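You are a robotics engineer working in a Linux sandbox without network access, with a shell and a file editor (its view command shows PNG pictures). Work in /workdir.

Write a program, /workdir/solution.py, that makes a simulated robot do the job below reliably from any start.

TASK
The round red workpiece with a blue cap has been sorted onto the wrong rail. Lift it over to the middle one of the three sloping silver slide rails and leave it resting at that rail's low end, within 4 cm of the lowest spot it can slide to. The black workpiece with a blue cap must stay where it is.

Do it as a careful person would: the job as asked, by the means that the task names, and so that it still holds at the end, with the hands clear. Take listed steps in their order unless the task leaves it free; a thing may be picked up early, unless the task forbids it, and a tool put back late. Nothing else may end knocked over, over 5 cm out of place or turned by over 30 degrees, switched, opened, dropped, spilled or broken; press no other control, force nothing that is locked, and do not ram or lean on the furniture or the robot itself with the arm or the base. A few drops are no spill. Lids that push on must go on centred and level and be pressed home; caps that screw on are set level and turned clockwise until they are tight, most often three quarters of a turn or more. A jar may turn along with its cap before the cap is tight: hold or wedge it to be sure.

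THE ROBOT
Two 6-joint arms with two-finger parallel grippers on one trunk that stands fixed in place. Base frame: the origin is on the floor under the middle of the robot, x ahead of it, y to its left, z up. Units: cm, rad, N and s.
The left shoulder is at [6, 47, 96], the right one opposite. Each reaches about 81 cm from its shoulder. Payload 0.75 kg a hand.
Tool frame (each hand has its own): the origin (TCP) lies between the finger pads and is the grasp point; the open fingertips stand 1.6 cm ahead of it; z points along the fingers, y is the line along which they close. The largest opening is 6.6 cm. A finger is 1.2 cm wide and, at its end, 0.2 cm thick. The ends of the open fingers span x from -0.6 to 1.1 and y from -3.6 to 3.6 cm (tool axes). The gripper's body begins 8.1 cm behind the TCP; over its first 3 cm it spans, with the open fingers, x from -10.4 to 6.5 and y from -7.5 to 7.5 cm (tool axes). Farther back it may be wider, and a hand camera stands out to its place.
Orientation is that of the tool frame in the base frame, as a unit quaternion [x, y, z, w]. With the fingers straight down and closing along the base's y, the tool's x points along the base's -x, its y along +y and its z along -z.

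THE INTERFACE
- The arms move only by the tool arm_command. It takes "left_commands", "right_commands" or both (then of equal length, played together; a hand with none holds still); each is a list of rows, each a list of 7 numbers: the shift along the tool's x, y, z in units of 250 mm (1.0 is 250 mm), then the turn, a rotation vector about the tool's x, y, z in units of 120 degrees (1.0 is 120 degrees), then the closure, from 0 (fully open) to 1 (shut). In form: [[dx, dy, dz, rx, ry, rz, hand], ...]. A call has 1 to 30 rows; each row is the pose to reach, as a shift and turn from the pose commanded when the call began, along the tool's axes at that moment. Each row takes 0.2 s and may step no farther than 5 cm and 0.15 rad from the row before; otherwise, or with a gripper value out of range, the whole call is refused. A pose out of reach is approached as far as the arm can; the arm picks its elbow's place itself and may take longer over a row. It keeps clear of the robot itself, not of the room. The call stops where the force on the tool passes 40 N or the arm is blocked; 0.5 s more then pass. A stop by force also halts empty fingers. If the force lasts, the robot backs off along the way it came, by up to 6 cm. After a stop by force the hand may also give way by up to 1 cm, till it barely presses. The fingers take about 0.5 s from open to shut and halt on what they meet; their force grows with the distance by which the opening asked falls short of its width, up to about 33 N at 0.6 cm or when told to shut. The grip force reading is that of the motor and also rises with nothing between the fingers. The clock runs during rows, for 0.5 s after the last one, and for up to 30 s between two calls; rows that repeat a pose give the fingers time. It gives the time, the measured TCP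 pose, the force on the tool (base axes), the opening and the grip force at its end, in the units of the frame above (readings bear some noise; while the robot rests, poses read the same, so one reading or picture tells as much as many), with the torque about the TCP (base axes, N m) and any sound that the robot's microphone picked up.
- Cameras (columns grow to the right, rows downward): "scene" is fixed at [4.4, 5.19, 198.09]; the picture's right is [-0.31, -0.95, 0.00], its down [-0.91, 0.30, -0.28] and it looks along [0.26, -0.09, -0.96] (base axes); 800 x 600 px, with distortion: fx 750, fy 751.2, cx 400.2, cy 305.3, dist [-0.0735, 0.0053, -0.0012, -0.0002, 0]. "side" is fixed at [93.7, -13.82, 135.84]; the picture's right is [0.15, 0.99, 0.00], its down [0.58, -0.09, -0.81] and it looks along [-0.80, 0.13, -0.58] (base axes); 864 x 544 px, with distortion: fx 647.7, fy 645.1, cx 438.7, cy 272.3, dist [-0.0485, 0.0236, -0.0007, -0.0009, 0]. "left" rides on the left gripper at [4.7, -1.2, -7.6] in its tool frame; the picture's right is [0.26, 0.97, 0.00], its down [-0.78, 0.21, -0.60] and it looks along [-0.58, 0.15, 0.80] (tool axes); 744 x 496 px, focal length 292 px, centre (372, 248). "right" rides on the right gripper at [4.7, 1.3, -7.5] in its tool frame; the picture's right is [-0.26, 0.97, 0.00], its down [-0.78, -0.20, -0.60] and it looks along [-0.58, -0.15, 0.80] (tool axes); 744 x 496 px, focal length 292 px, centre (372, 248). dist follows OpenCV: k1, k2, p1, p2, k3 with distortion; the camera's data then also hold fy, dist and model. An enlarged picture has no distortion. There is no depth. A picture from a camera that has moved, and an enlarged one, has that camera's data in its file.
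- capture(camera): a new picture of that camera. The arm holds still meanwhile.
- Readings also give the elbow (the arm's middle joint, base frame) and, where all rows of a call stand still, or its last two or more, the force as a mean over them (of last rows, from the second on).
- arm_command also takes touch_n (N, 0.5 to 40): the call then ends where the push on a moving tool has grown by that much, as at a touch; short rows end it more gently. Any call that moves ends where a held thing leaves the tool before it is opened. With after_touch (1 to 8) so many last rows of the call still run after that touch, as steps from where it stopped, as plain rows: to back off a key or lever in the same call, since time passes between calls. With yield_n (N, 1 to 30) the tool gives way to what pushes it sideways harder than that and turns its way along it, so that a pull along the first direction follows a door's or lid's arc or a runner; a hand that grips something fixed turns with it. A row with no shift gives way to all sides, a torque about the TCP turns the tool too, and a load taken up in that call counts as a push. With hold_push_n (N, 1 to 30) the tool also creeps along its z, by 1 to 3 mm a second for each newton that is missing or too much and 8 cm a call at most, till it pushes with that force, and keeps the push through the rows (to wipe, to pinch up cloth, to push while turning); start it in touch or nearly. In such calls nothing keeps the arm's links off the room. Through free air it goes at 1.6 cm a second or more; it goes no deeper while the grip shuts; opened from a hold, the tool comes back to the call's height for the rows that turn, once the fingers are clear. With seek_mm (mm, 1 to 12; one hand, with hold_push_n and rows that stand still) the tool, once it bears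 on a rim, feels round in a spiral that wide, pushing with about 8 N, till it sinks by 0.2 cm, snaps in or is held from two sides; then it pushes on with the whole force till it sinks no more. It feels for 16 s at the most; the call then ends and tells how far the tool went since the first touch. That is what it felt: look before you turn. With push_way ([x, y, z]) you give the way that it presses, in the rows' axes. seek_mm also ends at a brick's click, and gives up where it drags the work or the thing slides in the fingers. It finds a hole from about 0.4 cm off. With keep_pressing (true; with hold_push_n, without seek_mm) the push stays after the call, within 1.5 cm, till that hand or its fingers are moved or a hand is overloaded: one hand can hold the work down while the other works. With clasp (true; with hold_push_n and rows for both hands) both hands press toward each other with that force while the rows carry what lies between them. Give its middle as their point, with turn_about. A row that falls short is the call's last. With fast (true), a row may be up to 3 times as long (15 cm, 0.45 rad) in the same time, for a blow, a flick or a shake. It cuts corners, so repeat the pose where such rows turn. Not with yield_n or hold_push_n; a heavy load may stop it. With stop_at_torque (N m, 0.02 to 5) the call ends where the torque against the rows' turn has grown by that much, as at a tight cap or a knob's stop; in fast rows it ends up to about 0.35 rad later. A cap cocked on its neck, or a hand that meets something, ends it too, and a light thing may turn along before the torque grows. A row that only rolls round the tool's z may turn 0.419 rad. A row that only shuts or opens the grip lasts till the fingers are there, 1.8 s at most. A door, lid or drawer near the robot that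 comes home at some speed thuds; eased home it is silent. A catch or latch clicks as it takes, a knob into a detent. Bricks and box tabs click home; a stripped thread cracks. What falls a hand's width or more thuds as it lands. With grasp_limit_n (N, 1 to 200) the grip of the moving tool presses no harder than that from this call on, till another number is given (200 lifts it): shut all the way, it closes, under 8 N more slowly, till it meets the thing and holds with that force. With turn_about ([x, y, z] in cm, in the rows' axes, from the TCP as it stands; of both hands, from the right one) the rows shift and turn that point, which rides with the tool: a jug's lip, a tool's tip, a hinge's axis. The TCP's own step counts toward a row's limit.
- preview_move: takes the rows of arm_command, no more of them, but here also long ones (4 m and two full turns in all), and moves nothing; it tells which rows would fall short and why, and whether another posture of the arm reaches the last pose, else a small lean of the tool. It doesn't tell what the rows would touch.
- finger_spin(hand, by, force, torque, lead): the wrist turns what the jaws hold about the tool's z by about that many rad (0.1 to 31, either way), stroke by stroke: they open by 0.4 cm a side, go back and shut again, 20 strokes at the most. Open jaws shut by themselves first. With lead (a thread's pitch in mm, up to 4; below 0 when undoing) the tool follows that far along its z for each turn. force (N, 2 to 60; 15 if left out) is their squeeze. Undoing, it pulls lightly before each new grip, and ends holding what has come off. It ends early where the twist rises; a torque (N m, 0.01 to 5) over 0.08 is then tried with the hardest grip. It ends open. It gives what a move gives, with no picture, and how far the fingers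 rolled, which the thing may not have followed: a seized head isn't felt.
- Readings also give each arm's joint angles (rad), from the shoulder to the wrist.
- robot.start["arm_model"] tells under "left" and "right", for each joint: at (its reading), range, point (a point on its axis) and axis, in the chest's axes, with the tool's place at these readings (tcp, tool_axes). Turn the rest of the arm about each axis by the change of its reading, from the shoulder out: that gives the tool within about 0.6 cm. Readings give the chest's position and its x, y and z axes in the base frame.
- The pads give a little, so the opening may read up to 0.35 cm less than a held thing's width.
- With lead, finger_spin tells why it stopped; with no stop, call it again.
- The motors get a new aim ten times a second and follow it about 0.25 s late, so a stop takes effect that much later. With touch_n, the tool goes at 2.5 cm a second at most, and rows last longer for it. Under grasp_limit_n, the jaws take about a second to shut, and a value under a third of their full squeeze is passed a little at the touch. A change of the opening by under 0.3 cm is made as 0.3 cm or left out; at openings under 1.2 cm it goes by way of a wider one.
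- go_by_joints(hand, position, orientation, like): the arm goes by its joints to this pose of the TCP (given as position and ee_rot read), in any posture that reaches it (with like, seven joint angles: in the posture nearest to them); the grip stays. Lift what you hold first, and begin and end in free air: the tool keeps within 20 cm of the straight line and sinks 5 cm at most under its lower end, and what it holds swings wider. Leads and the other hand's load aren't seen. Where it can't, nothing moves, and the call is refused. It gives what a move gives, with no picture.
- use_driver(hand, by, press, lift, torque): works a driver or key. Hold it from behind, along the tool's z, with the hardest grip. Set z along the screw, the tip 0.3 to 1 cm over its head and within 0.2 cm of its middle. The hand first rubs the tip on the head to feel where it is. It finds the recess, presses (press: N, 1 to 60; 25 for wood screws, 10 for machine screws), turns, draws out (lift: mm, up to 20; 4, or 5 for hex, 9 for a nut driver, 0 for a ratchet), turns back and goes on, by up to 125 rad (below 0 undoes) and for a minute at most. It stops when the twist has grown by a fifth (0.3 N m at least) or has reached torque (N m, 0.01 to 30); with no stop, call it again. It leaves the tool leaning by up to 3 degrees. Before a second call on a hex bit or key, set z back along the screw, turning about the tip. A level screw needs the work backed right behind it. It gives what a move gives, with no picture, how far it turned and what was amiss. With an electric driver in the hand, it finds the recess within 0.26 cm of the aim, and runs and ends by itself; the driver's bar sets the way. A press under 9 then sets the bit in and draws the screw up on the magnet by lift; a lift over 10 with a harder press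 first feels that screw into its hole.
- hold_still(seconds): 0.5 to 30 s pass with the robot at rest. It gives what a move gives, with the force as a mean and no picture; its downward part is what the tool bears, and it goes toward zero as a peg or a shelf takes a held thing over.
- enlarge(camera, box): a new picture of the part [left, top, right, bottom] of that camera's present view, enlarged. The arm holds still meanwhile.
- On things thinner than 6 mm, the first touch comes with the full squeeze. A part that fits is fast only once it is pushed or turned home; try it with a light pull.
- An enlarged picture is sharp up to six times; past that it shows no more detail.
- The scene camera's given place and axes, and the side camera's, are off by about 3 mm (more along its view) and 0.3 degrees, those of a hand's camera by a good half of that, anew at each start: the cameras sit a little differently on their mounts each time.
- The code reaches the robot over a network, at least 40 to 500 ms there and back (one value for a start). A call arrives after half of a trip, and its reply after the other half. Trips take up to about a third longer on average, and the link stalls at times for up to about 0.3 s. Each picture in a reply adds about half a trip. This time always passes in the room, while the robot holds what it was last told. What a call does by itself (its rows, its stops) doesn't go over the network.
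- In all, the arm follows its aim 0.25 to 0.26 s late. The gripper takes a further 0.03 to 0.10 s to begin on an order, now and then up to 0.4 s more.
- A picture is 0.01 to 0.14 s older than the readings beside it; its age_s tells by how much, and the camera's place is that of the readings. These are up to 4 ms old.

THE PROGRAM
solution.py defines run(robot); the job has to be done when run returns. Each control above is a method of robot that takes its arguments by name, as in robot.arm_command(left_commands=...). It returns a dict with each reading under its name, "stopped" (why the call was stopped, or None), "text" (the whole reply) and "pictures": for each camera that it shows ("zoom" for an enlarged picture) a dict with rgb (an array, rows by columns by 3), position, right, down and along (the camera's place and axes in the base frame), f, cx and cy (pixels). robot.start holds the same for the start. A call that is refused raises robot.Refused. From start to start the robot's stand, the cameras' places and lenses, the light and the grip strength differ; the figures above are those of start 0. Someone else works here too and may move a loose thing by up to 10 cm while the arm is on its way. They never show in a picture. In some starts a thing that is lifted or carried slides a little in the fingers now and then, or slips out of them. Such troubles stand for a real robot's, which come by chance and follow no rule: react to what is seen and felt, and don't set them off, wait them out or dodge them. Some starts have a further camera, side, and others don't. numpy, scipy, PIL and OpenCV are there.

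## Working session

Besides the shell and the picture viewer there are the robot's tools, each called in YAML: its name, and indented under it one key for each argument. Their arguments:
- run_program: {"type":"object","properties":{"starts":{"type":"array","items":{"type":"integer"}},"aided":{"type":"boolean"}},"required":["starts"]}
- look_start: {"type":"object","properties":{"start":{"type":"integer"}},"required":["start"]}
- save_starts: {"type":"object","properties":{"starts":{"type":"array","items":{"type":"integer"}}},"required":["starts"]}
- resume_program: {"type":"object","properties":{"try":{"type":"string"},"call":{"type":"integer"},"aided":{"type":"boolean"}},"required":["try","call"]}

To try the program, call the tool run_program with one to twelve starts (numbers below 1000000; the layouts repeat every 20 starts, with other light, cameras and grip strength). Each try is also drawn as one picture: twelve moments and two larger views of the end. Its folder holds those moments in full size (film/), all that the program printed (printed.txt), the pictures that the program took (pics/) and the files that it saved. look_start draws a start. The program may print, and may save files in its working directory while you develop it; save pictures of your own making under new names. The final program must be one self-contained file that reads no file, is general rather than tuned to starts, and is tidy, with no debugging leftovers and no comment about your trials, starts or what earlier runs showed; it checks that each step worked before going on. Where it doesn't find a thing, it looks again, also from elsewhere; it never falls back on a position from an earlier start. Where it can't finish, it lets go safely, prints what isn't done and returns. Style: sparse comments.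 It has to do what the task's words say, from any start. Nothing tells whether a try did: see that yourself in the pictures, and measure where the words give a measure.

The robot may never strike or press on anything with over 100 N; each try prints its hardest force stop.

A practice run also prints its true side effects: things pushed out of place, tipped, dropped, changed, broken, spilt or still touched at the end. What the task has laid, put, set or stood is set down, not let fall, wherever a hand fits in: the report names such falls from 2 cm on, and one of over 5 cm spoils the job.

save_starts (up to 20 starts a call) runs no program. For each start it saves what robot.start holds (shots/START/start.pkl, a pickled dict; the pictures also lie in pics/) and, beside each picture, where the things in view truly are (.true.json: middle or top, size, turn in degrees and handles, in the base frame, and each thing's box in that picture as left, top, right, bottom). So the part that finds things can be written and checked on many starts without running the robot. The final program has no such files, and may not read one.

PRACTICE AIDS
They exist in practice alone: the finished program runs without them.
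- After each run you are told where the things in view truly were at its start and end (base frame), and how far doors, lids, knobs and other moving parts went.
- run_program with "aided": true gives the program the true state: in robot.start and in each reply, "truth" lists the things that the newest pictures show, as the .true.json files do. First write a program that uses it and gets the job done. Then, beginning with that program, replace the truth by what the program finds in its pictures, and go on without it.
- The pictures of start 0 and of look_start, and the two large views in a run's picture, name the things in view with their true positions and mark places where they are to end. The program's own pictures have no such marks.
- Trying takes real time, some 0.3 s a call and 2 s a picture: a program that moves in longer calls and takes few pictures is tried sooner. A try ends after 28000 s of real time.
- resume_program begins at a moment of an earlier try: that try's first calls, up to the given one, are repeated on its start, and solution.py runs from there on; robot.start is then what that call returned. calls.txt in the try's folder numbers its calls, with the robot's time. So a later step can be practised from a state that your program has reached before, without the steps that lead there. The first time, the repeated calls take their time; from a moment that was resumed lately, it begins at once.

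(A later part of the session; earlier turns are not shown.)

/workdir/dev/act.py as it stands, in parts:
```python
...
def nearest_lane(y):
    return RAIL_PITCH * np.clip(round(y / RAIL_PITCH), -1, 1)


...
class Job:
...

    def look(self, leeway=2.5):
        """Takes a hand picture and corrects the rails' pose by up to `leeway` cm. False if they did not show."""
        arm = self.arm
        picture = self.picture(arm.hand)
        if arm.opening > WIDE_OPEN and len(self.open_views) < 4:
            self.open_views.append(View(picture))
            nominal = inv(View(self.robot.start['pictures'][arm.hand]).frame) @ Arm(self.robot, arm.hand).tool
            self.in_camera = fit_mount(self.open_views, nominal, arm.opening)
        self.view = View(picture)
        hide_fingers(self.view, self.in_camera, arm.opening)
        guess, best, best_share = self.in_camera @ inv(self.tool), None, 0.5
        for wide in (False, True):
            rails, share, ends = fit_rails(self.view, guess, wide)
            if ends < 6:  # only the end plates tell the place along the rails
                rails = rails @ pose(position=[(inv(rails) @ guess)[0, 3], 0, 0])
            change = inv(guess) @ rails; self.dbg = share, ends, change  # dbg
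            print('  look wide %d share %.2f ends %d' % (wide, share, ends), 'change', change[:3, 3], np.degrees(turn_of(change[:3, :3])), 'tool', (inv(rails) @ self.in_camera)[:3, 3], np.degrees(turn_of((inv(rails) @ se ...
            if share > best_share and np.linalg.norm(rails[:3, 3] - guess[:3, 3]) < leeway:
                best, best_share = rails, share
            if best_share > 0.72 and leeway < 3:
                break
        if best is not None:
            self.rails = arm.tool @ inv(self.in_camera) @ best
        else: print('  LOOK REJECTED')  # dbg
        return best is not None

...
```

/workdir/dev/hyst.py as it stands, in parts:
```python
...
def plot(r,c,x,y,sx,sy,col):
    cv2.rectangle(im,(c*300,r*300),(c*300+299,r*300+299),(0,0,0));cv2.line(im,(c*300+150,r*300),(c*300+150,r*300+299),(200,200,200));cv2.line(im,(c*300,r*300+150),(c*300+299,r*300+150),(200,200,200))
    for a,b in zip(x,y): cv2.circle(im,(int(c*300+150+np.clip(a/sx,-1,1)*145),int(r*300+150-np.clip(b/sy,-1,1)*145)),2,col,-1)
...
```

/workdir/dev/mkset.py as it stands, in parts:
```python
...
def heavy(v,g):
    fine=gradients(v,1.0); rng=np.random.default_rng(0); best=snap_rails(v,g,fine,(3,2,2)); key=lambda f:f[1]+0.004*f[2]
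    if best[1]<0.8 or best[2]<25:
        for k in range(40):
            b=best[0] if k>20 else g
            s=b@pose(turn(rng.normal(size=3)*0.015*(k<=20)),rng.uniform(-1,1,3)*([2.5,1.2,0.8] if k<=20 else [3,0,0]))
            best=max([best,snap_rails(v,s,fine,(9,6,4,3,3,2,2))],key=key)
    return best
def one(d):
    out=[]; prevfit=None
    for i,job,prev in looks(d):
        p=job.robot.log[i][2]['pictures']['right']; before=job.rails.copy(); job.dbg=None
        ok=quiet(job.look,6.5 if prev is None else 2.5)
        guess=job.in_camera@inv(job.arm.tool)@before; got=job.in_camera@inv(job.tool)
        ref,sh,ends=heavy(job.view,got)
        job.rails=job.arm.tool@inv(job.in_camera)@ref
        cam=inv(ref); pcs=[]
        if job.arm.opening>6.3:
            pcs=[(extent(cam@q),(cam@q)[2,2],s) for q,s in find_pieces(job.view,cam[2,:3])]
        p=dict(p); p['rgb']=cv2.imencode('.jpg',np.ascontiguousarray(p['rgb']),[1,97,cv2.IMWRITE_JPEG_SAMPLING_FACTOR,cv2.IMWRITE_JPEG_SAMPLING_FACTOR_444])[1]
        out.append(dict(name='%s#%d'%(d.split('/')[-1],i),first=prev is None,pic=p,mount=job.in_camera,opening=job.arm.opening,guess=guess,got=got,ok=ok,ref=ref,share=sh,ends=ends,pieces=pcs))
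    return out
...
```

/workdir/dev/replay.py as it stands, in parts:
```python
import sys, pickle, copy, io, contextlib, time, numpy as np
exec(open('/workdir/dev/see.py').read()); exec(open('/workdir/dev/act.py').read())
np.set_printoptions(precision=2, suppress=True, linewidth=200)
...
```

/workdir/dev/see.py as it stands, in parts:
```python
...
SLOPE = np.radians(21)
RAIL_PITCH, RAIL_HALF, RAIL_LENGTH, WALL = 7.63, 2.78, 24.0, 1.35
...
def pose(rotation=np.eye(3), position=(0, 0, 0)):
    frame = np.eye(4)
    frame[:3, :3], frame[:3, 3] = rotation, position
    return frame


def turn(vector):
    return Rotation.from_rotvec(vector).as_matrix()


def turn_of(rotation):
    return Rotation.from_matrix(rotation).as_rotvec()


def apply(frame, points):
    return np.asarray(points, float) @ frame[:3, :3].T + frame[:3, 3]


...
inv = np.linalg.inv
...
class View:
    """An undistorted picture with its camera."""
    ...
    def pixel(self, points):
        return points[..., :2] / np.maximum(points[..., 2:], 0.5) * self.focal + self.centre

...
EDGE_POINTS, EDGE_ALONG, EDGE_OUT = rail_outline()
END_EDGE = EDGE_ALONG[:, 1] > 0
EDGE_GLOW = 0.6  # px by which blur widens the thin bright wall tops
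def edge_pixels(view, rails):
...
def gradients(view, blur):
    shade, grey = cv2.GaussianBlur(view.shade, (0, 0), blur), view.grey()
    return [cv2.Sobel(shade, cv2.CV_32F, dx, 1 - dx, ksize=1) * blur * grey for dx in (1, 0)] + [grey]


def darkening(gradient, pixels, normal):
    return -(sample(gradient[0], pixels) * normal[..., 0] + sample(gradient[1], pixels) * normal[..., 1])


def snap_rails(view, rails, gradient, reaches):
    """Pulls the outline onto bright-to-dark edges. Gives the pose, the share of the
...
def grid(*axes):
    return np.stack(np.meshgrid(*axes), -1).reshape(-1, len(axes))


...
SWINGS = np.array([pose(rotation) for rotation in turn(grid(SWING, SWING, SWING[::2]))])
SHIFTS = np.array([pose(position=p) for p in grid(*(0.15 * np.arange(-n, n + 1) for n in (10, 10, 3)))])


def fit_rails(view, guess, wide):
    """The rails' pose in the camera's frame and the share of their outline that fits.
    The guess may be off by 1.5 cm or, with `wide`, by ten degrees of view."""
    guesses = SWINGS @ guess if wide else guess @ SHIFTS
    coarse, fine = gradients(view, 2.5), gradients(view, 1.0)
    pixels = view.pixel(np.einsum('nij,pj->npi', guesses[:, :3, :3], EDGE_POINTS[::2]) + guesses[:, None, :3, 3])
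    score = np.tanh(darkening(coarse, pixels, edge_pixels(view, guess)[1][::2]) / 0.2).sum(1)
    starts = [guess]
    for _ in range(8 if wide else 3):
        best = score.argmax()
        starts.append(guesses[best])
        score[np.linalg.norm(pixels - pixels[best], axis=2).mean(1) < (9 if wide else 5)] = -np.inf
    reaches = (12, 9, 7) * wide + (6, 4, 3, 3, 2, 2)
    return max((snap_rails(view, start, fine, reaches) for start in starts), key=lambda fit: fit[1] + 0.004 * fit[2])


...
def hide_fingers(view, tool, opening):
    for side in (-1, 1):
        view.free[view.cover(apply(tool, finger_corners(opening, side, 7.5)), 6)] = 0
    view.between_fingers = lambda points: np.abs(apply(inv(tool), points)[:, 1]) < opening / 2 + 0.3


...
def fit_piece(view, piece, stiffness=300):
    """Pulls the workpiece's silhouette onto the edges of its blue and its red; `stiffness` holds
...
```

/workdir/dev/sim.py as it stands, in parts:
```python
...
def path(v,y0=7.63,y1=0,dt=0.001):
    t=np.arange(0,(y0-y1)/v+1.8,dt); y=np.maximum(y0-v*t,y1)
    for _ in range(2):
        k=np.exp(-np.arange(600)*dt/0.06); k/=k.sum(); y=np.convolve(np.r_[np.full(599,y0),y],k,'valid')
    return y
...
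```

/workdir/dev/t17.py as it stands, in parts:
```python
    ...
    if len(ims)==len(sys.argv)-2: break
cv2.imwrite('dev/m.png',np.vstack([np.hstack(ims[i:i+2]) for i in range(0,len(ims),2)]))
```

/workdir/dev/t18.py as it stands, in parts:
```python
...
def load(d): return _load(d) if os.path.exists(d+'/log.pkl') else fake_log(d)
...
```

```bash
cd /workdir && (sed '/^if __name__/,$d' dev/t16.py; sed -e '1,2d' -e '/^if __name__/,$d' dev/t18.py) > dev/rp.py && sed -i "2s#.*#exec(open('/workdir/dev/rp.py').read())#" dev/mkset.py && time OMP_NUM_THREADS=1 OPENBLAS_NUM_THREADS=1 python3 dev/mkset.py dev/set1.pkl '010*' '013*' '014*' '015*' '016*' '017*'
cat > dev/t19.py <<'E'
exec(open('/workdir/dev/rp.py').read())
D=pickle.load(open('dev/set1.pkl','rb'))
def err(d,f):  # error of the tool's place in the rail frame
    return (inv(f)@d['mount'])[:3,3]-(inv(d['ref'])@d['mount'])[:3,3]
print('ref share pct',np.percentile([d['share'] for d in D],[0,1,5,25,50]),'ends',np.percentile([d['ends'] for d in D],[0,1,5,25,50]))
G=np.array([np.r_[err(d,d['guess']),np.degrees(turn_of((inv(d['guess'])@d['ref'])[:3,:3]))] for d in D if not d['first']])
print('guess err pct',np.percentile(np.abs(G),[50,90,99,100],axis=0))
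print('ref doubtful:')
for d in D:
    for e,c,s in d['pieces']:
        if c>0.98 and s>0.75 and abs(e[1]-nearest_lane(e[1]))<1.2 and abs(e[0])<4 and (abs(e[0]-0.17)>0.35 or abs(e[2])>0.45): print(' ',d['name'],(inv(d['ref'])@d['mount'])[:3,3],e,round(d['share'],2),d['ends'],'got',err(d,d['got']))
print('got differs:')
for d in D:
    e=err(d,d['got'])
    if np.abs(e).max()>0.35 or not d['ok']: print(' ',d['name'],d['ok'],(inv(d['ref'])@d['mount'])[:3,3],round(d['share'],2),d['ends'],'err',e,'guess',err(d,d['guess']))
E
python3 dev/t19.py
```

```text
713
ref share pct [0.57 0.7  0.76 0.82 0.85] ends [ 0.    4.08 28.   34.   40.  ]
guess err pct [[0.08 0.07 0.04 0.14 0.11 0.09]
 [0.61 0.37 0.4  0.69 0.56 0.47]
 [3.3  1.18 0.86 3.19 1.28 1.38]
 [5.91 1.69 1.25 5.42 1.74 2.1 ]]
ref doubtful:
  010_start19#31 [-2.85  4.72 12.37] [0.76 0.04 0.16] 0.83 41 got [-0.01 -0.   -0.02]
  010_start20#50 [-0.48  3.79 12.62] [ 3.64  0.06 -0.08] 0.7 54 got [-3.38  0.01  0.03]
  010_start3#8 [ 2.38  7.51 10.14] [-0.46  7.62 -0.23] 0.93 54 got [ 0. -0.  0.]
  013_start21#31 [-0.4   4.15 11.63] [3.51 0.02 0.09] 0.69 53 got [-3.4   0.04  0.04]
  013_start23#10 [ 2.47  7.83 10.31] [-0.39  7.71 -0.17] 0.87 52 got [-0.  0. -0.]
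  013_start24#13 [2.79 7.76 3.94] [ 0.55  7.62 -0.08] 0.84 29 got [ 0. -0. -0.]
  013_start25#32 [-3.06  4.06 12.12] [0.92 0.01 0.02] 0.82 36 got [-0. -0. -0.]
  013_start26#9 [2.12 7.93 9.91] [-0.35  7.66 -0.19] 0.93 54 got [ 0.    0.01 -0.01]
  013_start27#26 [ 2.39  7.92 10.39] [-0.43  7.63 -0.25] 0.9 54 got [-0. -0.  0.]
  013_start28#10 [ 2.13  6.94 11.01] [-0.45  7.67 -0.23] 0.92 54 got [ 0. -0.  0.]
  013_start29#10 [ 2.08  7.31 10.16] [-0.39  7.64 -0.19] 0.84 54 got [ 0. -0. -0.]
  013_start31#10 [ 2.35  7.88 10.59] [-0.34  7.74 -0.22] 0.93 53 got [ 0. -0.  0.]
  013_start32#9 [ 2.23  7.94 10.14] [-0.42  7.69 -0.21] 0.92 54 got [-0.  0.  0.]
  014_start0#9 [ 2.3   8.24 10.47] [-0.32  7.75 -0.19] 0.92 53 got [ 0.  0. -0.]
  014_start1#10 [ 2.44  7.63 10.39] [-0.41  7.65 -0.24] 0.89 51 got [ 0.  0. -0.]
  014_start1#18 [2.83 7.51 2.8 ] [ 0.63  7.63 -0.14] 0.83 28 got [-0.  0.  0.]
  014_start1#40 [-0.63  4.11 12.26] [ 3.62  7.66 -0.08] 0.7 54 got [-3.42 -0.02  0.03]
  016_start100#7 [ 2.23  8.53 10.6 ] [-0.32  7.74 -0.24] 0.86 54 got [-0.  0. -0.]
  016_start100#19 [ 2.16  8.02 10.4 ] [-0.51  7.64 -0.21] 0.89 54 got [ 0.  0. -0.]
  016_start101#27 [-2.88  4.38 11.88] [0.9  0.13 0.03] 0.83 39 got [-0. -0. -0.]
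  016_start102#13 [2.85 7.69 3.29] [ 0.53  7.64 -0.04] 0.85 27 got [-0. -0.  0.]
  016_start102#27 [-2.82  4.06 12.05] [0.84 0.03 0.08] 0.78 37 got [-0. -0. -0.]
  016_start103#7 [2.31 7.77 9.94] [-0.44  7.71 -0.2 ] 0.88 54 got [-0.  0. -0.]
  016_start105#45 [-3.06  3.83 11.83] [0.86 0.09 0.06] 0.82 31 got [-0.    0.   -0.01]
  016_start106#7 [ 2.06  7.97 10.18] [-0.39  7.72 -0.17] 0.86 53 got [-0. -0.  0.]
  016_start107#7 [ 2.47  8.09 10.38] [-0.43  7.71 -0.18] 0.85 52 got [-0.  0. -0.]
  016_start107#29 [-2.78  3.21 11.52] [0.86 0.02 0.12] 0.78 33 got [-0.   -0.01  0.  ]
  016_start108#7 [ 2.03  6.82 11.23] [-0.53  7.65 -0.21] 0.9 52 got [ 0.31 -0.01  0.01]
  016_start110#3 [ 3.99 -2.04 24.73] [0.27 7.55 0.99] 0.82 49 got [-0.01 -0.   -0.  ]
  016_start110#17 [4.44 7.77 6.24] [2.04 7.75 2.95] 0.74 29 got [-0.  0. -0.]
  016_start110#19 [ 4.51 -0.18  6.21] [ 2.05 -0.19  2.91] 0.66 29 got [-0.01  0.    0.  ]
  016_start111#17 [ 1.97  7.79 10.7 ] [-0.44  7.72 -0.22] 0.95 53 got [-0.  0. -0.]
  016_start111#47 [ 2.08  7.66 10.79] [-0.4   7.63 -0.23] 0.96 52 got [-0. -0.  0.]
  017_start105#10 [ 2.46  7.57 10.57] [-0.4   7.73 -0.2 ] 0.89 54 got [ 0.  0. -0.]
  017_start105#26 [ 2.26  7.78 10.24] [-0.36  7.8  -0.21] 0.88 53 got [ 0. -0.  0.]
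  017_start105#50 [-2.74  4.08 12.41] [0.84 0.15 0.05] 0.85 41 got [ 0.  0. -0.]
  017_start108#9 [ 2.05  6.66 11.11] [-0.49  7.64 -0.19] 0.9 53 got [0. 0. 0.]
got differs:
  010_start20#50 True [-0.48  3.79 12.62] 0.7 54 err [-3.38  0.01  0.03] guess [-2.84  0.07  0.38]
  013_start21#31 True [-0.4   4.15 11.63] 0.69 53 err [-3.4   0.04  0.04] guess [-3.4  -0.04  0.63]
  013_start28#8 True [-3.85  5.95 12.84] 0.92 48 err [ 0.76 -0.37 -1.24] guess [ 0.84 -1.69 -0.81]
  014_start1#40 True [-0.63  4.11 12.26] 0.7 54 err [-3.42 -0.02  0.03] guess [-3.03 -0.38  0.12]
  014_start1#42 True [ 2.43  7.54 10.35] 0.88 51 err [ 3.06 -0.01 -0.  ] guess [ 3.26  0.36 -0.23]
  014_start1#61 True [-0.49  4.2  12.21] 0.7 54 err [-3.38 -0.04  0.05] guess [-3.48 -0.64  0.33]
  014_start1#63 True [-3.74 -4.03 12.01] 0.88 49 err [ 3.36 -0.04 -0.05] guess [3.74 0.21 0.16]
  014_start2#42 True [ 4.66 -1.04  7.37] 0.8 28 err [-0.64  0.31 -0.94] guess [-0.48  0.35 -0.94]
  014_start2#63 True [ 4.32 -1.08  7.18] 0.81 30 err [-0.47  0.22 -0.89] guess [-0.35  0.28 -0.89]
  014_start2#65 True [3.95 7.49 5.78] 0.86 37 err [ 0.41 -0.22  0.79] guess [ 0.67 -0.24  1.25]
  015_start0#21 True [-2.9   7.84  7.15] 0.9 0 err [ 0.66 -0.02 -0.05] guess [0.62 0.15 0.01]
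  015_start0#23 True [0.48 7.81 4.99] 0.76 29 err [-4.08 -0.03 -0.06] guess [-4.01  0.11  0.11]
  015_start0#33 True [-3.44  3.85 12.25] 0.92 28 err [ 3.37 -0.04 -0.02] guess [3.45 0.15 0.06]
  015_start5#21 True [-3.6   1.68  7.53] 0.86 0 err [ 0.95  0.3  -0.38] guess [ 1.09  0.34 -0.1 ]
  015_start5#23 True [0.13 2.44 6.19] 0.73 31 err [-4.17 -0.52 -1.36] guess [-4.09 -0.57 -1.05]
  015_start5#45 True [3.62 2.41 7.01] 0.57 54 err [-2.53 -0.05 -0.19] guess [-2.32 -0.   -0.16]
  015_start5#47 True [4.42 0.37 7.33] 0.85 21 err [ 5.98  0.02 -0.  ] guess [5.91 0.2  0.14]
  016_start100#49 True [-3.57  3.13 11.87] 0.84 29 err [0.78 0.02 0.07] guess [0.51 0.07 0.19]
  016_start108#5 True [-4.05  6.12 12.4 ] 0.91 44 err [ 1.64 -0.01 -1.26] guess [ 0.82 -1.67 -0.77]
  016_start108#27 True [-2.04  3.9  13.07] 0.84 49 err [-1.71 -0.09 -0.17] guess [-1.42 -0.27 -0.65]
  016_start108#51 True [-2.1   4.34 12.47] 0.89 49 err [-1.61 -0.06 -0.02] guess [-1.44 -0.23 -0.69]
  016_start108#71 True [-2.29  4.15 12.95] 0.86 47 err [-1.73 -0.09 -0.17] guess [-1.41 -0.38 -0.7 ]
  016_start108#83 True [-1.48  4.33 13.67] 0.89 52 err [-1.35 -0.08 -0.03] guess [-1.5  -0.1  -0.61]
  016_start108#113 True [-2.48  4.18 12.05] 0.88 51 err [-1.53 -0.04  0.02] guess [-1.38 -0.27 -0.66]
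  017_start100#8 True [-3.1   3.3  11.57] 0.83 31 err [0.73 0.01 0.01] guess [-0.28  0.58  0.08]
  017_start100#40 True [7.56 0.1  5.55] 0.73 0 err [-0.57  0.02 -0.01] guess [-0.59  0.21  0.24]
  017_start100#44 True [8.92 0.26 4.19] 0.84 0 err [-1.66  0.    0.  ] guess [-1.67  0.04  0.  ]
  017_start100#48 True [-3.38  4.32 13.51] 0.9 49 err [ 3.38 -0.02 -0.01] guess [ 2.71 -0.23  0.11]
  017_start108#7 True [-4.08  6.19 12.33] 0.91 43 err [ 1.53 -0.09 -1.12] guess [ 0.83 -1.63 -0.7 ]
real	2m31.770s
user	4m54.089s
sys	0m5.889s
```

```bash
cd /workdir && cp dev/see.py dev/see_v2.py && cat > dev/t20.py <<'E'
"""Profiles along the rails: end plate response against the response beside them."""
exec(open('/workdir/dev/rp.py').read())
import matplotlib; matplotlib.use('Agg'); import matplotlib.pyplot as plt
D={d['name']:d for d in pickle.load(open('dev/set1.pkl','rb'))}
def view_of(d):
    p=dict(d['pic']); p['rgb']=cv2.imdecode(p['rgb'],1); v=View(p); hide_fingers(v,d['mount'],d['opening']); return v
names=sys.argv[1:]
fig,ax=plt.subplots(len(names)//2,2,figsize=(15,10)); ax=ax.ravel()
for a,n in zip(ax,names):
    d=D[n]; v=view_of(d); g=gradients(v,1.0); r=d['ref']; xs=np.arange(-4.5,4.5,0.04)
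    nrm=edge_pixels(v,r)[1][END_EDGE].mean(0)
    def prof(ys,off=EDGE_GLOW):
        P=np.array([[[x,y,WALL-0.05] for y in ys] for x in xs]); px=v.pixel(apply(r,P))+off*nrm
        return np.tanh(darkening(g,px,nrm)/0.25).mean(1)
    a.plot(xs,prof(EDGE_POINTS[END_EDGE,1]),label='ends'); a.plot(xs,prof([s*y for s in(-1,1) for y in (3.3,3.55,3.8,4.05,4.3,10.9,11.3,11.7,12.1)]),label='beside')
    a.set_title(n+' '+str((inv(r)@d['mount'])[:3,3])+str([round(e[0],2) for e,c,s in d['pieces']])); a.grid()
plt.tight_layout(); plt.savefig('dev/m.png',dpi=80)
E
python3 dev/t20.py '016_start108#27' '016_start108#5' '010_start20#50' '016_start101#27' '013_start24#13' '016_start108#7' '016_start110#17' '015_start0#23' '016_start104#5' '016_start104#3'
```

```text
Traceback (most recent call last):
  File "/workdir/dev/t20.py", line 3, in <module>
    import matplotlib; matplotlib.use('Agg'); import matplotlib.pyplot as plt
    ^^^^^^^^^^^^^^^^^
ModuleNotFoundError: No module named 'matplotlib'
```

View /workdir/dev/m.png

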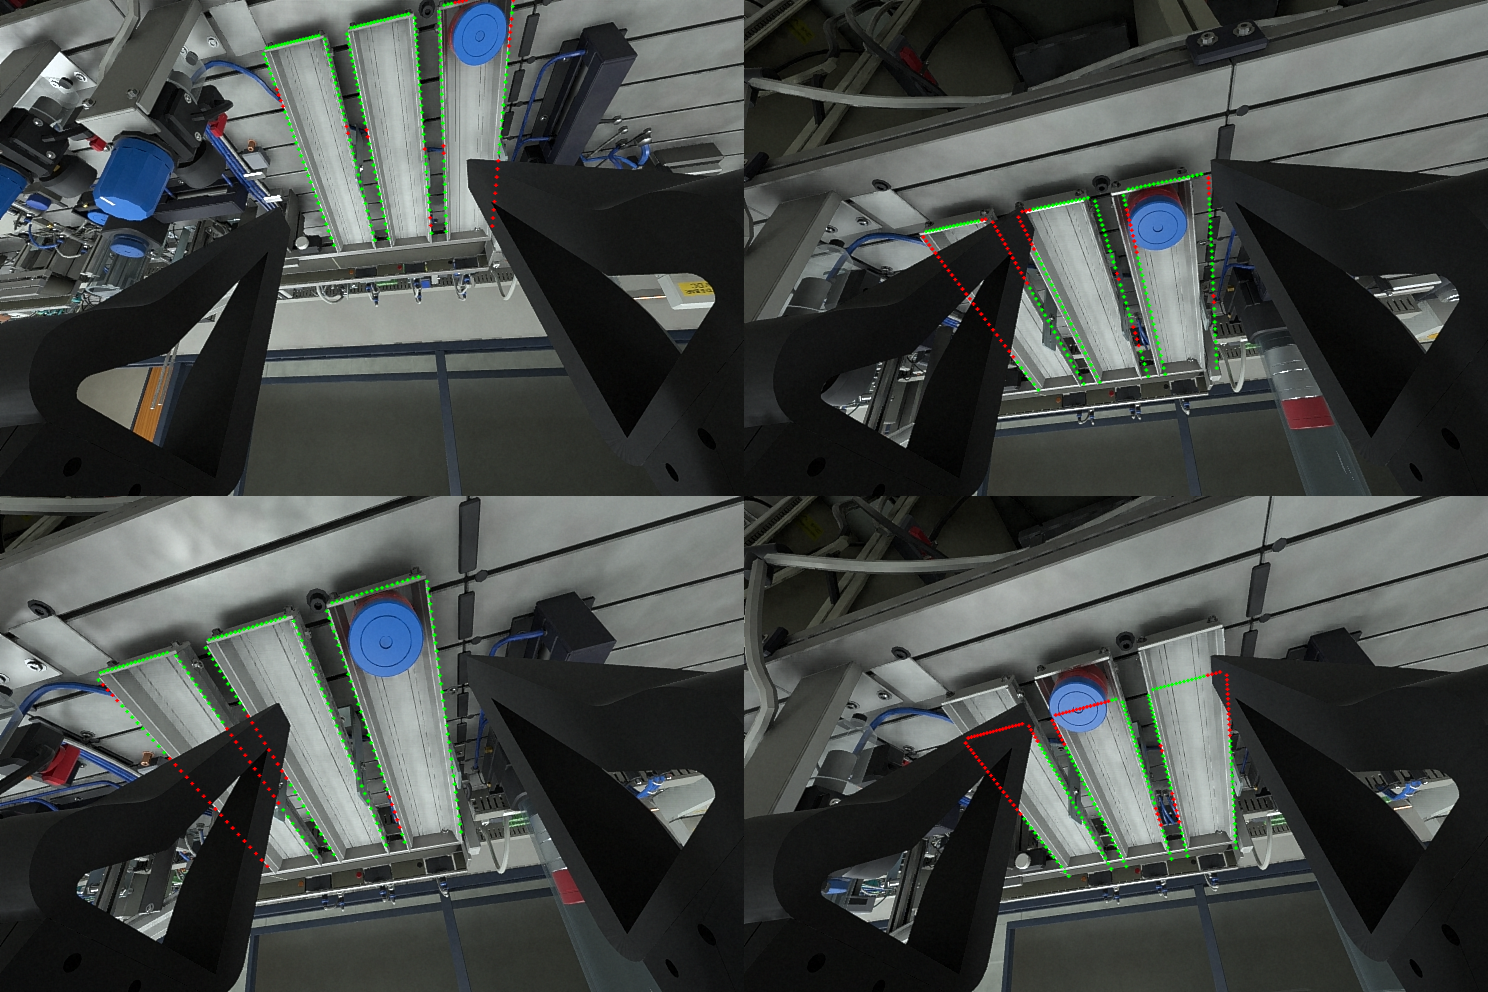

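```bash
cd /workdir && cat >> dev/rp.py <<'E'
def view_of(d):
    p=dict(d['pic']); p['rgb']=cv2.imdecode(p['rgb'],1); v=View(p); hide_fingers(v,d['mount'],d['opening']); return v
def err(d,f,ref=None): return (inv(f)@d['mount'])[:3,3]-(inv(d['ref'] if ref is None else ref)@d['mount'])[:3,3]
E
cat > dev/t20.py <<'E'
"""Profiles along the rails: end plate response against the response beside them."""
exec(open('/workdir/dev/rp.py').read())
D={d['name']:d for d in pickle.load(open('dev/set1.pkl','rb'))}
ims=[]
for n in sys.argv[1:]:
    d=D[n]; v=view_of(d); g=gradients(v,1.0); r=d['ref']; xs=np.arange(-4.5,4.5,0.04)
    nrm=edge_pixels(v,r)[1][END_EDGE].mean(0)
    def prof(ys,off=EDGE_GLOW):
        P=np.array([[[x,y,WALL-0.05] for y in ys] for x in xs]); px=v.pixel(apply(r,P))+off*nrm
        return np.tanh(darkening(g,px,nrm)/0.25).mean(1)
    im=np.full((170,640,3),255,np.uint8)
    for k in range(-4,5): cv2.line(im,(320+70*k,0),(320+70*k,170),(200,200,200) if k else (0,0,0))
    cv2.line(im,(0,90),(640,90),(200,200,200))
    for p,c in ((prof(EDGE_POINTS[END_EDGE,1]),(200,0,0)),(prof([s*y for s in(-1,1) for y in (3.3,3.55,3.8,4.05,4.3,10.9,11.3,11.7,12.1)]),(0,0,220))):
        cv2.polylines(im,[np.c_[320+70*xs,90-75*p].astype(np.int32)],False,c,1,cv2.LINE_AA)
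    cv2.putText(im,n+' '+str((inv(r)@d['mount'])[:3,3])+str([float(round(e[0],2)) for e,c,s in d['pieces']]),(2,165),0,0.45,(0,0,0)); ims.append(im)
cv2.imwrite('dev/m.png',np.vstack([np.hstack(ims[i:i+2]) for i in range(0,len(ims),2)]))
E
python3 dev/t20.py '016_start108#27' '016_start108#5' '010_start20#50' '016_start101#27' '013_start24#13' '016_start108#7' '016_start110#17' '015_start0#23' '016_start104#5' '016_start104#3' && echo ok
```

```text
ok
```

View /workdir/dev/m.png

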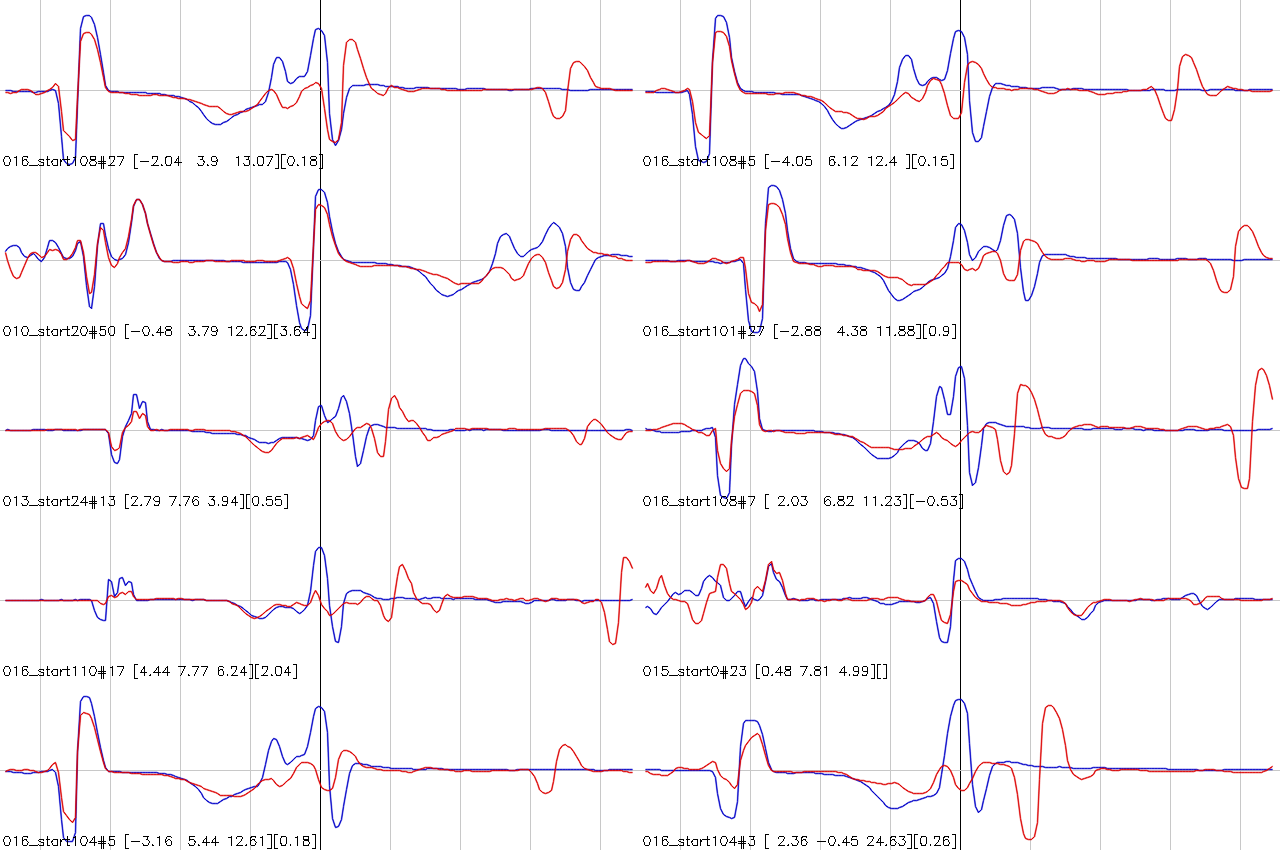

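```bash
cd /workdir && python3 - <<'E'
p='/workdir/dev/see.py'; s=open(p).read()
s=s.replace("""SHIFTS = np.array([pose(position=p) for p in grid(*(0.15 * np.arange(-n, n + 1) for n in (10, 10, 3)))])
""","""SHIFTS = np.array([pose(position=p) for p in grid([0], 0.15 * np.arange(-16, 17), 0.15 * np.arange(-10, 11))])
SLIDES = 0.04 * np.arange(-100, 101)


def slide_rails(view, rails, gradient):
    \"\"\"Moves the outline along the rails to the thin bright line of the end plates' tops, if that shows.\"\"\"
    normal = edge_pixels(view, rails)[1][END_EDGE]
    pixels = view.pixel(apply(rails, EDGE_POINTS[END_EDGE] + SLIDES[:, None, None] * [1, 0, 0]))
    fall = np.tanh(darkening(gradient, pixels + EDGE_GLOW * normal, normal) / 0.25).mean(1)
    line = np.minimum(fall[:-6], -fall[6:]) + 0.2 * fall[:-6].clip(None, -2 * fall[6:])
    return rails @ pose(position=[SLIDES[line.argmax()] * (line.max() > 0.08), 0, 0])
""")
s=s.replace("""    reaches = (12, 9, 7) * wide + (6, 4, 3, 3, 2, 2)
    return max((snap_rails(view, start, fine, reaches) for start in starts), key=lambda fit: fit[1] + 0.004 * fit[2])
""","""    rough = [snap_rails(view, start, fine, (12, 9, 7) * wide + (6, 4, 3, 3))[0] for start in starts]
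    fits = [snap_rails(view, slide_rails(view, rails, fine), fine, (3, 2, 2)) for rails in rough]
    return max(fits, key=lambda fit: fit[1] + 0.004 * fit[2])
""")
s=s.replace("The guess may be off by 1.5 cm or,","The guess may be off by 2 cm or,")
s=s.replace("line = np.minimum(fall[:-6], -fall[6:]) + 0.2 * fall[:-6].clip(None, -2 * fall[6:])","line = np.minimum(fall[:-6], -fall[6:])")
open(p,'w').write(s)
p='/workdir/dev/act.py'; s=open(p).read()
s=s.replace("def look(self, leeway=2.5):","def look(self, leeway=3.2):").replace("leeway < 3:","leeway < 4:")
open(p,'w').write(s)
E
sed -i 's/6.5 if prev is None else 2.5/6.5 if prev is None else 3.2/' dev/mkset.py
python3 - <<'E'
s=open('/workdir/dev/mkset.py').read()
s=s.replace("best=max([best,snap_rails(v,s,fine,(9,6,4,3,3,2,2))],key=key)","best=max([best,snap_rails(v,slide_rails(v,snap_rails(v,s,fine,(9,6,4,3))[0],fine),fine,(3,2,2))],key=key)")
s=s.replace("range(40)","range(20)")
open('/workdir/dev/mkset.py','w').write(s)
E
time OMP_NUM_THREADS=1 OPENBLAS_NUM_THREADS=1 python3 dev/mkset.py dev/set1.pkl '010*' '013*' '014*' '015*' '016*' '017*'; sed -i 's/if c>0.98 and s>0.75/if not 9.5<(inv(d["ref"])@d["mount"])[2,3]<11.3 and c>0.98 and s>0.75/' dev/t19.py; python3 dev/t19.py
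```

```text
713
ref share pct [0.66 0.71 0.77 0.82 0.85] ends [ 0.    1.12 23.6  33.   40.  ]
guess err pct [[0.07 0.07 0.04 0.16 0.12 0.09]
 [0.46 0.4  0.51 0.95 0.56 0.47]
 [1.43 1.25 0.9  3.63 1.1  1.38]
 [2.9  2.26 1.25 4.89 1.79 2.1 ]]
ref doubtful:
  010_start19#5 [ 2.09 -1.8  25.39] [0.24 7.49 1.09] 0.88 54 got [0.06 0.1  0.01]
  015_start5#5 [ 3.01 -0.7  23.8 ] [0.25 7.59 0.48] 0.86 51 got [ 0.01 -0.02  0.01]
  016_start102#13 [2.45 7.91 3.88] [0.12 7.91 0.5 ] 0.77 31 got [-0. -0.  0.]
  016_start108#3 [ 3.65 -1.5  24.98] [0.23 7.47 1.1 ] 0.91 39 got [0.09 0.01 0.02]
  016_start110#3 [ 3.99 -2.04 24.73] [0.27 7.55 0.98] 0.82 49 got [-0.01 -0.   -0.  ]
  016_start110#17 [4.5  7.79 7.04] [2.1  7.84 3.71] 0.72 36 got [-0.05 -0.02 -0.8 ]
  016_start110#19 [ 4.49 -0.18  6.22] [ 2.05 -0.19  2.92] 0.67 30 got [ 0.02 -0.05 -0.08]
  017_start105#6 [ 2.75 -3.02 25.3 ] [0.23 7.47 1.03] 0.88 51 got [ 0.01 -0.    0.  ]
got differs:
  013_start21#19 True [4.65 7.66 7.96] 0.83 45 err [-0.02  0.17 -1.02] guess [ 0.05  0.29 -1.05]
  013_start21#21 True [3.84 0.06 6.43] 0.79 39 err [-0.04  0.29  0.43] guess [ 0.4  -0.07  0.44]
  013_start21#27 True [ 3.45 -0.07  3.3 ] 0.81 46 err [-0.05  0.35  0.39] guess [-0.03  0.    0.01]
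  013_start30#22 True [ 4.36 -0.17  5.49] 0.77 25 err [-0.01  0.21  0.55] guess [-0.02  0.01  0.71]
  013_start32#19 True [4.21 7.75 6.99] 0.81 41 err [ 0.02  0.06 -0.91] guess [-0.    0.11 -0.88]
  014_start2#63 True [ 4.32 -1.08  7.18] 0.81 30 err [-0.47  0.23 -0.89] guess [-0.35  0.28 -0.89]
  015_start0#21 True [-3.12  7.82  7.1 ] 0.9 1 err [ 0.9  -0.    0.04] guess [0.84 0.17 0.06]
  015_start0#23 True [-2.82  7.78  4.93] 0.87 4 err [-0.97  0.02 -0.01] guess [-0.92  0.13  0.12]
  015_start5#21 True [-3.71  1.83  7.37] 0.82 0 err [ 1.05  0.15 -0.22] guess [1.2  0.2  0.06]
  015_start5#23 True [-5.99  1.88  5.33] 0.7 2 err [ 1.86 -0.03 -0.41] guess [ 1.92  0.07 -0.35]
  015_start5#25 True [-3.05  2.27  4.55] 0.8 4 err [-2.86  0.01 -0.04] guess [-2.9  -0.09 -0.03]
  015_start5#43 True [-2.06  1.98  3.62] 0.8 0 err [-0.71  0.02 -0.01] guess [-0.62  0.3   0.02]
  016_start100#29 True [4.63 7.75 7.06] 0.76 35 err [-0.01  0.09 -0.99] guess [ 0.03 -0.12 -1.01]
  016_start100#31 True [ 5.   -0.08  6.79] 0.81 34 err [-0.01 -0.53  0.06] guess [-0.36 -0.05  0.24]
  016_start107#27 True [ 3.15 -0.42  3.11] 0.69 38 err [-0.01  0.74  0.1 ] guess [ 0.03  0.68 -0.01]
  016_start110#17 True [4.5  7.79 7.04] 0.72 36 err [-0.05 -0.02 -0.8 ] guess [ 0.03  0.15 -0.79]
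  017_start100#28 True [ 2.64 -0.35 10.47] 0.76 26 err [-0.13 -0.19 -0.61] guess [-0.18 -0.28 -0.23]
  017_start100#40 True [9.14 0.1  5.55] 0.71 0 err [-2.18 -0.   -0.  ] guess [-2.25  0.23  0.16]
  017_start100#42 True [ 7.85 -0.05  4.8 ] 0.83 0 err [ 1.12 -0.   -0.  ] guess [1.13 0.13 0.07]
  017_start100#44 True [6.68 0.26 4.19] 0.81 0 err [ 1.11 -0.   -0.  ] guess [1.09 0.04 0.  ]
real	2m8.478s
user	4m5.442s
sys	0m4.757s
```

```bash
cd /workdir && cat > dev/relabel.py <<'E'
exec(open('/workdir/dev/rp.py').read())
import multiprocessing as mp
key=lambda f:f[1]+0.004*f[2]
def one(d):
    v=view_of(d); fine=gradients(v,1.0); rng=np.random.default_rng(0); best=snap_rails(v,d['ref'],fine,(2,2))
    for k in range(24):
        b=best[0]
        s=b@pose(turn(rng.normal(size=3)*[0.04,0.012,0.012]),rng.uniform(-1,1,3)*[0.3,0.7,0.6])
        best=max([best,snap_rails(v,slide_rails(v,snap_rails(v,s,fine,(9,6,4,3))[0],fine),fine,(3,2,2))],key=key)
    return best
if __name__=='__main__':
    cv2.setNumThreads(1); D=pickle.load(open(sys.argv[1],'rb'))
    with mp.Pool(2) as P: R=P.map(one,D,8)
    for d,(r,s,e) in zip(D,R):
        if np.abs(err(d,r))[1:].max()>0.3: print(d['name'],err(d,r),round(d['share'],2),round(s,2),d['ends'],e)
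        d['ref'],d['share'],d['ends']=r,s,e
    pickle.dump(D,open(sys.argv[1],'wb'))
E
export OMP_NUM_THREADS=1 OPENBLAS_NUM_THREADS=1; time python3 dev/relabel.py dev/set1.pkl
cat > dev/ev.py <<'E'
"""usage: ev.py see-file noise"""
exec(open('/workdir/dev/rp.py').read())
exec(open(sys.argv[1]).read())
import multiprocessing as mp
NOISE=float(sys.argv[2]); D=pickle.load(open('dev/set1.pkl','rb')); GOOD=float(sys.argv[3]) if len(sys.argv)>3 else 0.72
def one(k):
    d=D[k]; v=view_of(d); rng=np.random.default_rng(k); guess=d['guess']
    if NOISE and not d['first']: guess=d['ref']@pose(turn(rng.uniform(-1,1,3)*[0.07,0.025,0.025]*NOISE),rng.uniform(-1,1,3)*[1.5,1.5,0.7]*NOISE)
    leeway=6.5 if d['first'] else 3.2; best,bs=None,0.5; t=time.process_time()
    for wide in (False,True):
        r,s,e=fit_rails(v,guess,wide)
        if e<6: r=r@pose(position=[(inv(r)@guess)[0,3],0,0])
        if s>bs and np.linalg.norm(r[:3,3]-guess[:3,3])<leeway: best,bs=r,s
        if bs>GOOD and leeway<4: break
    return (None if best is None else err(d,best)),bs,time.process_time()-t
if __name__=='__main__':
    cv2.setNumThreads(1)
    ks=[k for k,d in enumerate(D) if d['ends']>=15]
    with mp.Pool(2) as P: R=P.map(one,ks,8)
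    rej=sum(e is None for e,s,t in R); E=np.array([e for e,s,t in R if e is not None])
    print(sys.argv[1:],'n',len(R),'rejected',rej,'x>0.35:',(abs(E[:,0])>0.35).sum(),'x>1:',(abs(E[:,0])>1).sum(),'yz>0.35:',(abs(E[:,1:]).max(1)>0.35).sum(),'yz>0.7:',(abs(E[:,1:]).max(1)>0.7).sum(),'time %.2f'%np.mean([r[2] for r in R]))
    if not NOISE: print('   ',[(D[k]['name'],[float(x) for x in e.round(1)],round(float(s),2),round(float(D[k]['share']),2)) for k,(e,s,t) in zip(ks,R) if e is not None and abs(e).max()>0.6][:8])
E
python3 dev/ev.py dev/see_v2.py 0; python3 dev/ev.py dev/see.py 0
```

```text
010_start17#20 [-0.01 -0.06  0.98] 0.81 0.82 36 40
010_start17#28 [ 0.11 -0.22 -0.86] 0.8 0.83 40 38
013_start22#19 [ 0.   -0.06  0.91] 0.86 0.89 42 42
013_start24#19 [ 0.05 -0.07 -0.73] 0.84 0.84 34 35
013_start27#36 [-0.02 -0.01  0.84] 0.86 0.88 41 42
014_start0#21 [ 0.35 -0.19  0.86] 0.83 0.86 39 42
014_start2#44 [ 0.47 -0.23  0.82] 0.78 0.79 27 31
015_start0#19 [-0.01 -0.05  0.9 ] 0.84 0.91 38 42
015_start5#27 [-0.48 -0.23  0.98] 0.7 0.8 3 4
016_start102#13 [ 0.06 -0.22 -0.59] 0.77 0.83 31 27
016_start111#13 [-0.13  0.06  0.36] 0.82 0.82 36 38
017_start100#38 [0.15 0.19 0.65] 0.68 0.73 33 35
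017_start100#40 [-0.34  0.3   0.39] 0.71 0.78 0 0
['dev/see_v2.py', '0'] n 694 rejected 0 x>0.35: 27 x>1: 5 yz>0.35: 44 yz>0.7: 33 time 0.17
    [('010_start11#32', [0.7, -0.0, 0.0], 0.77, 0.79), ('010_start17#20', [0.0, 0.1, -1.0], 0.81, 0.82), ('010_start17#28', [-0.1, 0.2, 0.9], 0.81, 0.83), ('010_start19#5', [-0.1, 1.4, -0.6], 0.86, 0.88), ('010_start19#7', [0.3, -1.0, 0.6], 0.79, 0.87), ('010_start19#31', [0.7, -0.0, -0.0], 0.85, 0.88), ('010_start20#50', [0.7, -0.0, 0.0], 0.78, 0.8), ('013_start21#19', [-0.0, 0.2, -1.0], 0.8, 0.83)]
['dev/see.py', '0'] n 694 rejected 0 x>0.35: 3 x>1: 0 yz>0.35: 27 yz>0.7: 18 time 0.09
    [('010_start17#20', [0.0, 0.1, -1.0], 0.81, 0.82), ('010_start17#28', [-0.1, 0.2, 0.9], 0.8, 0.83), ('013_start21#19', [-0.0, 0.2, -1.0], 0.8, 0.83), ('013_start22#19', [-0.0, 0.1, -0.9], 0.86, 0.89), ('013_start27#36', [0.0, 0.0, -0.8], 0.87, 0.88), ('013_start28#24', [-0.0, 0.5, 0.8], 0.84, 0.85), ('013_start32#19', [0.0, 0.1, -0.9], 0.79, 0.8), ('014_start0#21', [-0.4, 0.2, -0.9], 0.83, 0.86)]
real	1m9.056s
user	2m12.801s
sys	0m3.708s
```

```bash
cd /workdir && cat > dev/addtruth.py <<'E'
exec(open('/workdir/dev/rp.py').read())
D=pickle.load(open('dev/set1.pkl','rb')); logs={}; RR=turn([0,-SLOPE,0]); n=0
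for d in D:
    run,i=d['name'].split('#'); d['true']=None
    if not os.path.exists('runs/%s/log.pkl'%run): continue
    if run not in logs: logs={run:pickle.load(open('runs/%s/log.pkl'%run,'rb'))}
    log=logs[run]; T=lambda r:[t for t in r.get('truth',[]) if t['name']=='capped workpiece' and t['centre'][1]<20]
    t=T(log[int(i)][2])
    if not t or abs(t[0]['tilt']-21)>4: continue
    c=RR.T@(np.array(t[0]['centre'])-np.array(T(log[0][2])[0]['centre']))+[2.12,7.63,1.75]
    v=view_of(d); best=max((fit_piece(v,f@pose(position=c-[0,0,1.75])) for f in (d['ref'],d['got'],d['guess'])),key=lambda f:f[1])
    if best[1]>0.75 and not d['first']: d['true']=c; d['cc']=apply(best[0],[0,0,1.75]); n+=1
pickle.dump(D,open('dev/set1.pkl','wb')); print(n)
for k in ('guess','got','ref'):
    for held in (0,1):
        E=np.array([apply(inv(d[k]),d['cc'])-d['true'] for d in D if d['true'] is not None and (d['opening']<6)==held])
        print(k,held,len(E),'median',np.median(E,0),'p90',np.percentile(abs(E),90,0),'max',abs(E).max(0),'n>0.45',(abs(E).max(1)>0.45).sum())
for d in D:
    if d['true'] is not None:
        e={k:apply(inv(d[k]),d['cc'])-d['true'] for k in ('guess','got','ref')}
        if max(abs(e['got']).max(),abs(e['ref']).max())>0.5: print(d['name'],d['true'],*e.values(),np.degrees(turn_of((inv(d['guess'])@d['got'])[:3,:3]))[0].round(1))
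E
python3 dev/addtruth.py
```

```text
361
guess 0 205 median [ 0.04 -0.01 -0.04] p90 [0.51 0.38 0.32] max [1.67 2.03 1.38] n>0.45 36
guess 1 156 median [ 0.09  0.01 -0.1 ] p90 [0.23 0.17 0.21] max [1.07 2.06 0.7 ] n>0.45 12
got 0 205 median [ 0.05  0.   -0.04] p90 [0.1  0.06 0.11] max [0.19 0.11 0.23] n>0.45 0
got 1 156 median [ 0.09 -0.   -0.1 ] p90 [0.13 0.08 0.19] max [0.19 2.09 0.87] n>0.45 7
ref 0 205 median [ 0.05  0.   -0.04] p90 [0.1  0.06 0.11] max [0.19 0.11 0.23] n>0.45 0
ref 1 156 median [ 0.09 -0.   -0.1 ] p90 [0.13 0.07 0.21] max [0.54 2.09 1.01] n>0.45 14
010_start11#20 [3.89 7.73 5.25] [ 0.21  0.12 -0.07] [0.13 0.05 0.77] [0.13 0.05 0.77] -3.2
010_start17#20 [3.82 8.33 5.06] [ 0.34 -0.35 -0.12] [ 0.1   0.02 -0.03] [0.09 0.05 0.96] -0.5
013_start21#19 [4.28 7.83 5.42] [ 0.14  0.13 -0.04] [ 0.07  0.01 -0.02] [ 0.08 -0.06  1.01] -0.2
013_start22#19 [4.47 8.13 5.35] [-0.1  -0.24 -0.17] [ 0.09 -0.06 -0.08] [ 0.09 -0.03  0.84] -0.4
013_start24#19 [3.55 7.23 4.09] [0.07 0.29 0.05] [-0.01  0.11  0.67] [ 0.04 -0.02 -0.06] -2.4
013_start26#23 [3.5  0.03 3.68] [ 0.11 -0.09 -0.18] [-0.02  0.39  0.69] [-0.02  0.39  0.69] 1.7
013_start29#20 [4.01 7.33 4.45] [-0.11  0.32  0.1 ] [0.12 0.08 0.74] [0.12 0.08 0.74] -2.8
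013_start30#20 [4.1  7.73 4.95] [ 0.16  0.16 -0.04] [0.1  0.02 0.87] [0.1  0.03 0.87] -3.7
013_start32#19 [3.77 7.83 4.65] [ 0.02  0.03 -0.07] [ 0.04 -0.02 -0.1 ] [0.   0.01 0.78] -0.1
014_start0#21 [3.8  7.23 5.28] [ 0.22  0.19 -0.13] [ 0.14  0.09 -0.12] [ 0.49 -0.08  0.75] -0.3
014_start2#42 [ 4.01 -0.47  4.99] [ 0.18  0.08 -0.14] [ 0.14 -2.09  0.04] [ 0.14 -2.09  0.04] 0.5
014_start2#44 [2.12 0.03 1.75] [ 0.28 -2.06  0.29] [ 0.06  0.12 -0.1 ] [ 0.44 -0.04  0.64] -0.3
014_start2#63 [ 3.77 -0.47  4.65] [ 0.2   0.07 -0.08] [ 0.08  0.02 -0.07] [ 0.54 -0.17  0.82] 0.1
015_start0#19 [3.84 7.93 4.84] [ 0.16 -0.25 -0.1 ] [ 0.12 -0.03 -0.03] [0.11 0.   0.87] -0.6
017_start107#26 [ 3.25 -0.07  2.17] [-0.01 -0.05 -0.09] [-0.05  0.3   0.59] [-0.05  0.32  0.65] 1.2
```

```bash
cd /workdir && cat > dev/t21.py <<'E'
exec(open('/workdir/dev/rp.py').read())
D={d['name']:d for d in pickle.load(open('dev/set1.pkl','rb'))}
ims=[]
for n,k in (('013_start21#19','ref'),('013_start26#23','got')):
    d=D[n]; v=view_of(d); im=cv2.resize(v.rgb[...,::-1].astype(np.uint8),None,fx=2,fy=2,interpolation=cv2.INTER_CUBIC)
    good=snap_rails(v,d['guess'],gradients(v,1.0),(3,2,2)); print(good[1:],snap_rails(v,d[k],gradients(v,1.0),(2,))[1:],err(d,good[0],d[k]))
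    for f,c in ((good[0],(0,255,0)),(d[k],(0,0,255))):
        for p in edge_pixels(v,f)[0]: cv2.circle(im,(int((p[0]*2+.5)*4),int((p[1]*2+.5)*4)),5,c,-1,cv2.LINE_AA,2)
    ims.append(im[:620,:1300])
cv2.imwrite('dev/m.png',np.vstack(ims))
E
python3 dev/t21.py
```

```text
(np.float64(0.7973856209150327), 42) (np.float64(0.8235294117647058), 45) [-0.02  0.17 -1.03]
(np.float64(0.725925925925926), 39) (np.float64(0.7891156462585034), 42) [ 0.04 -0.46 -0.83]
```

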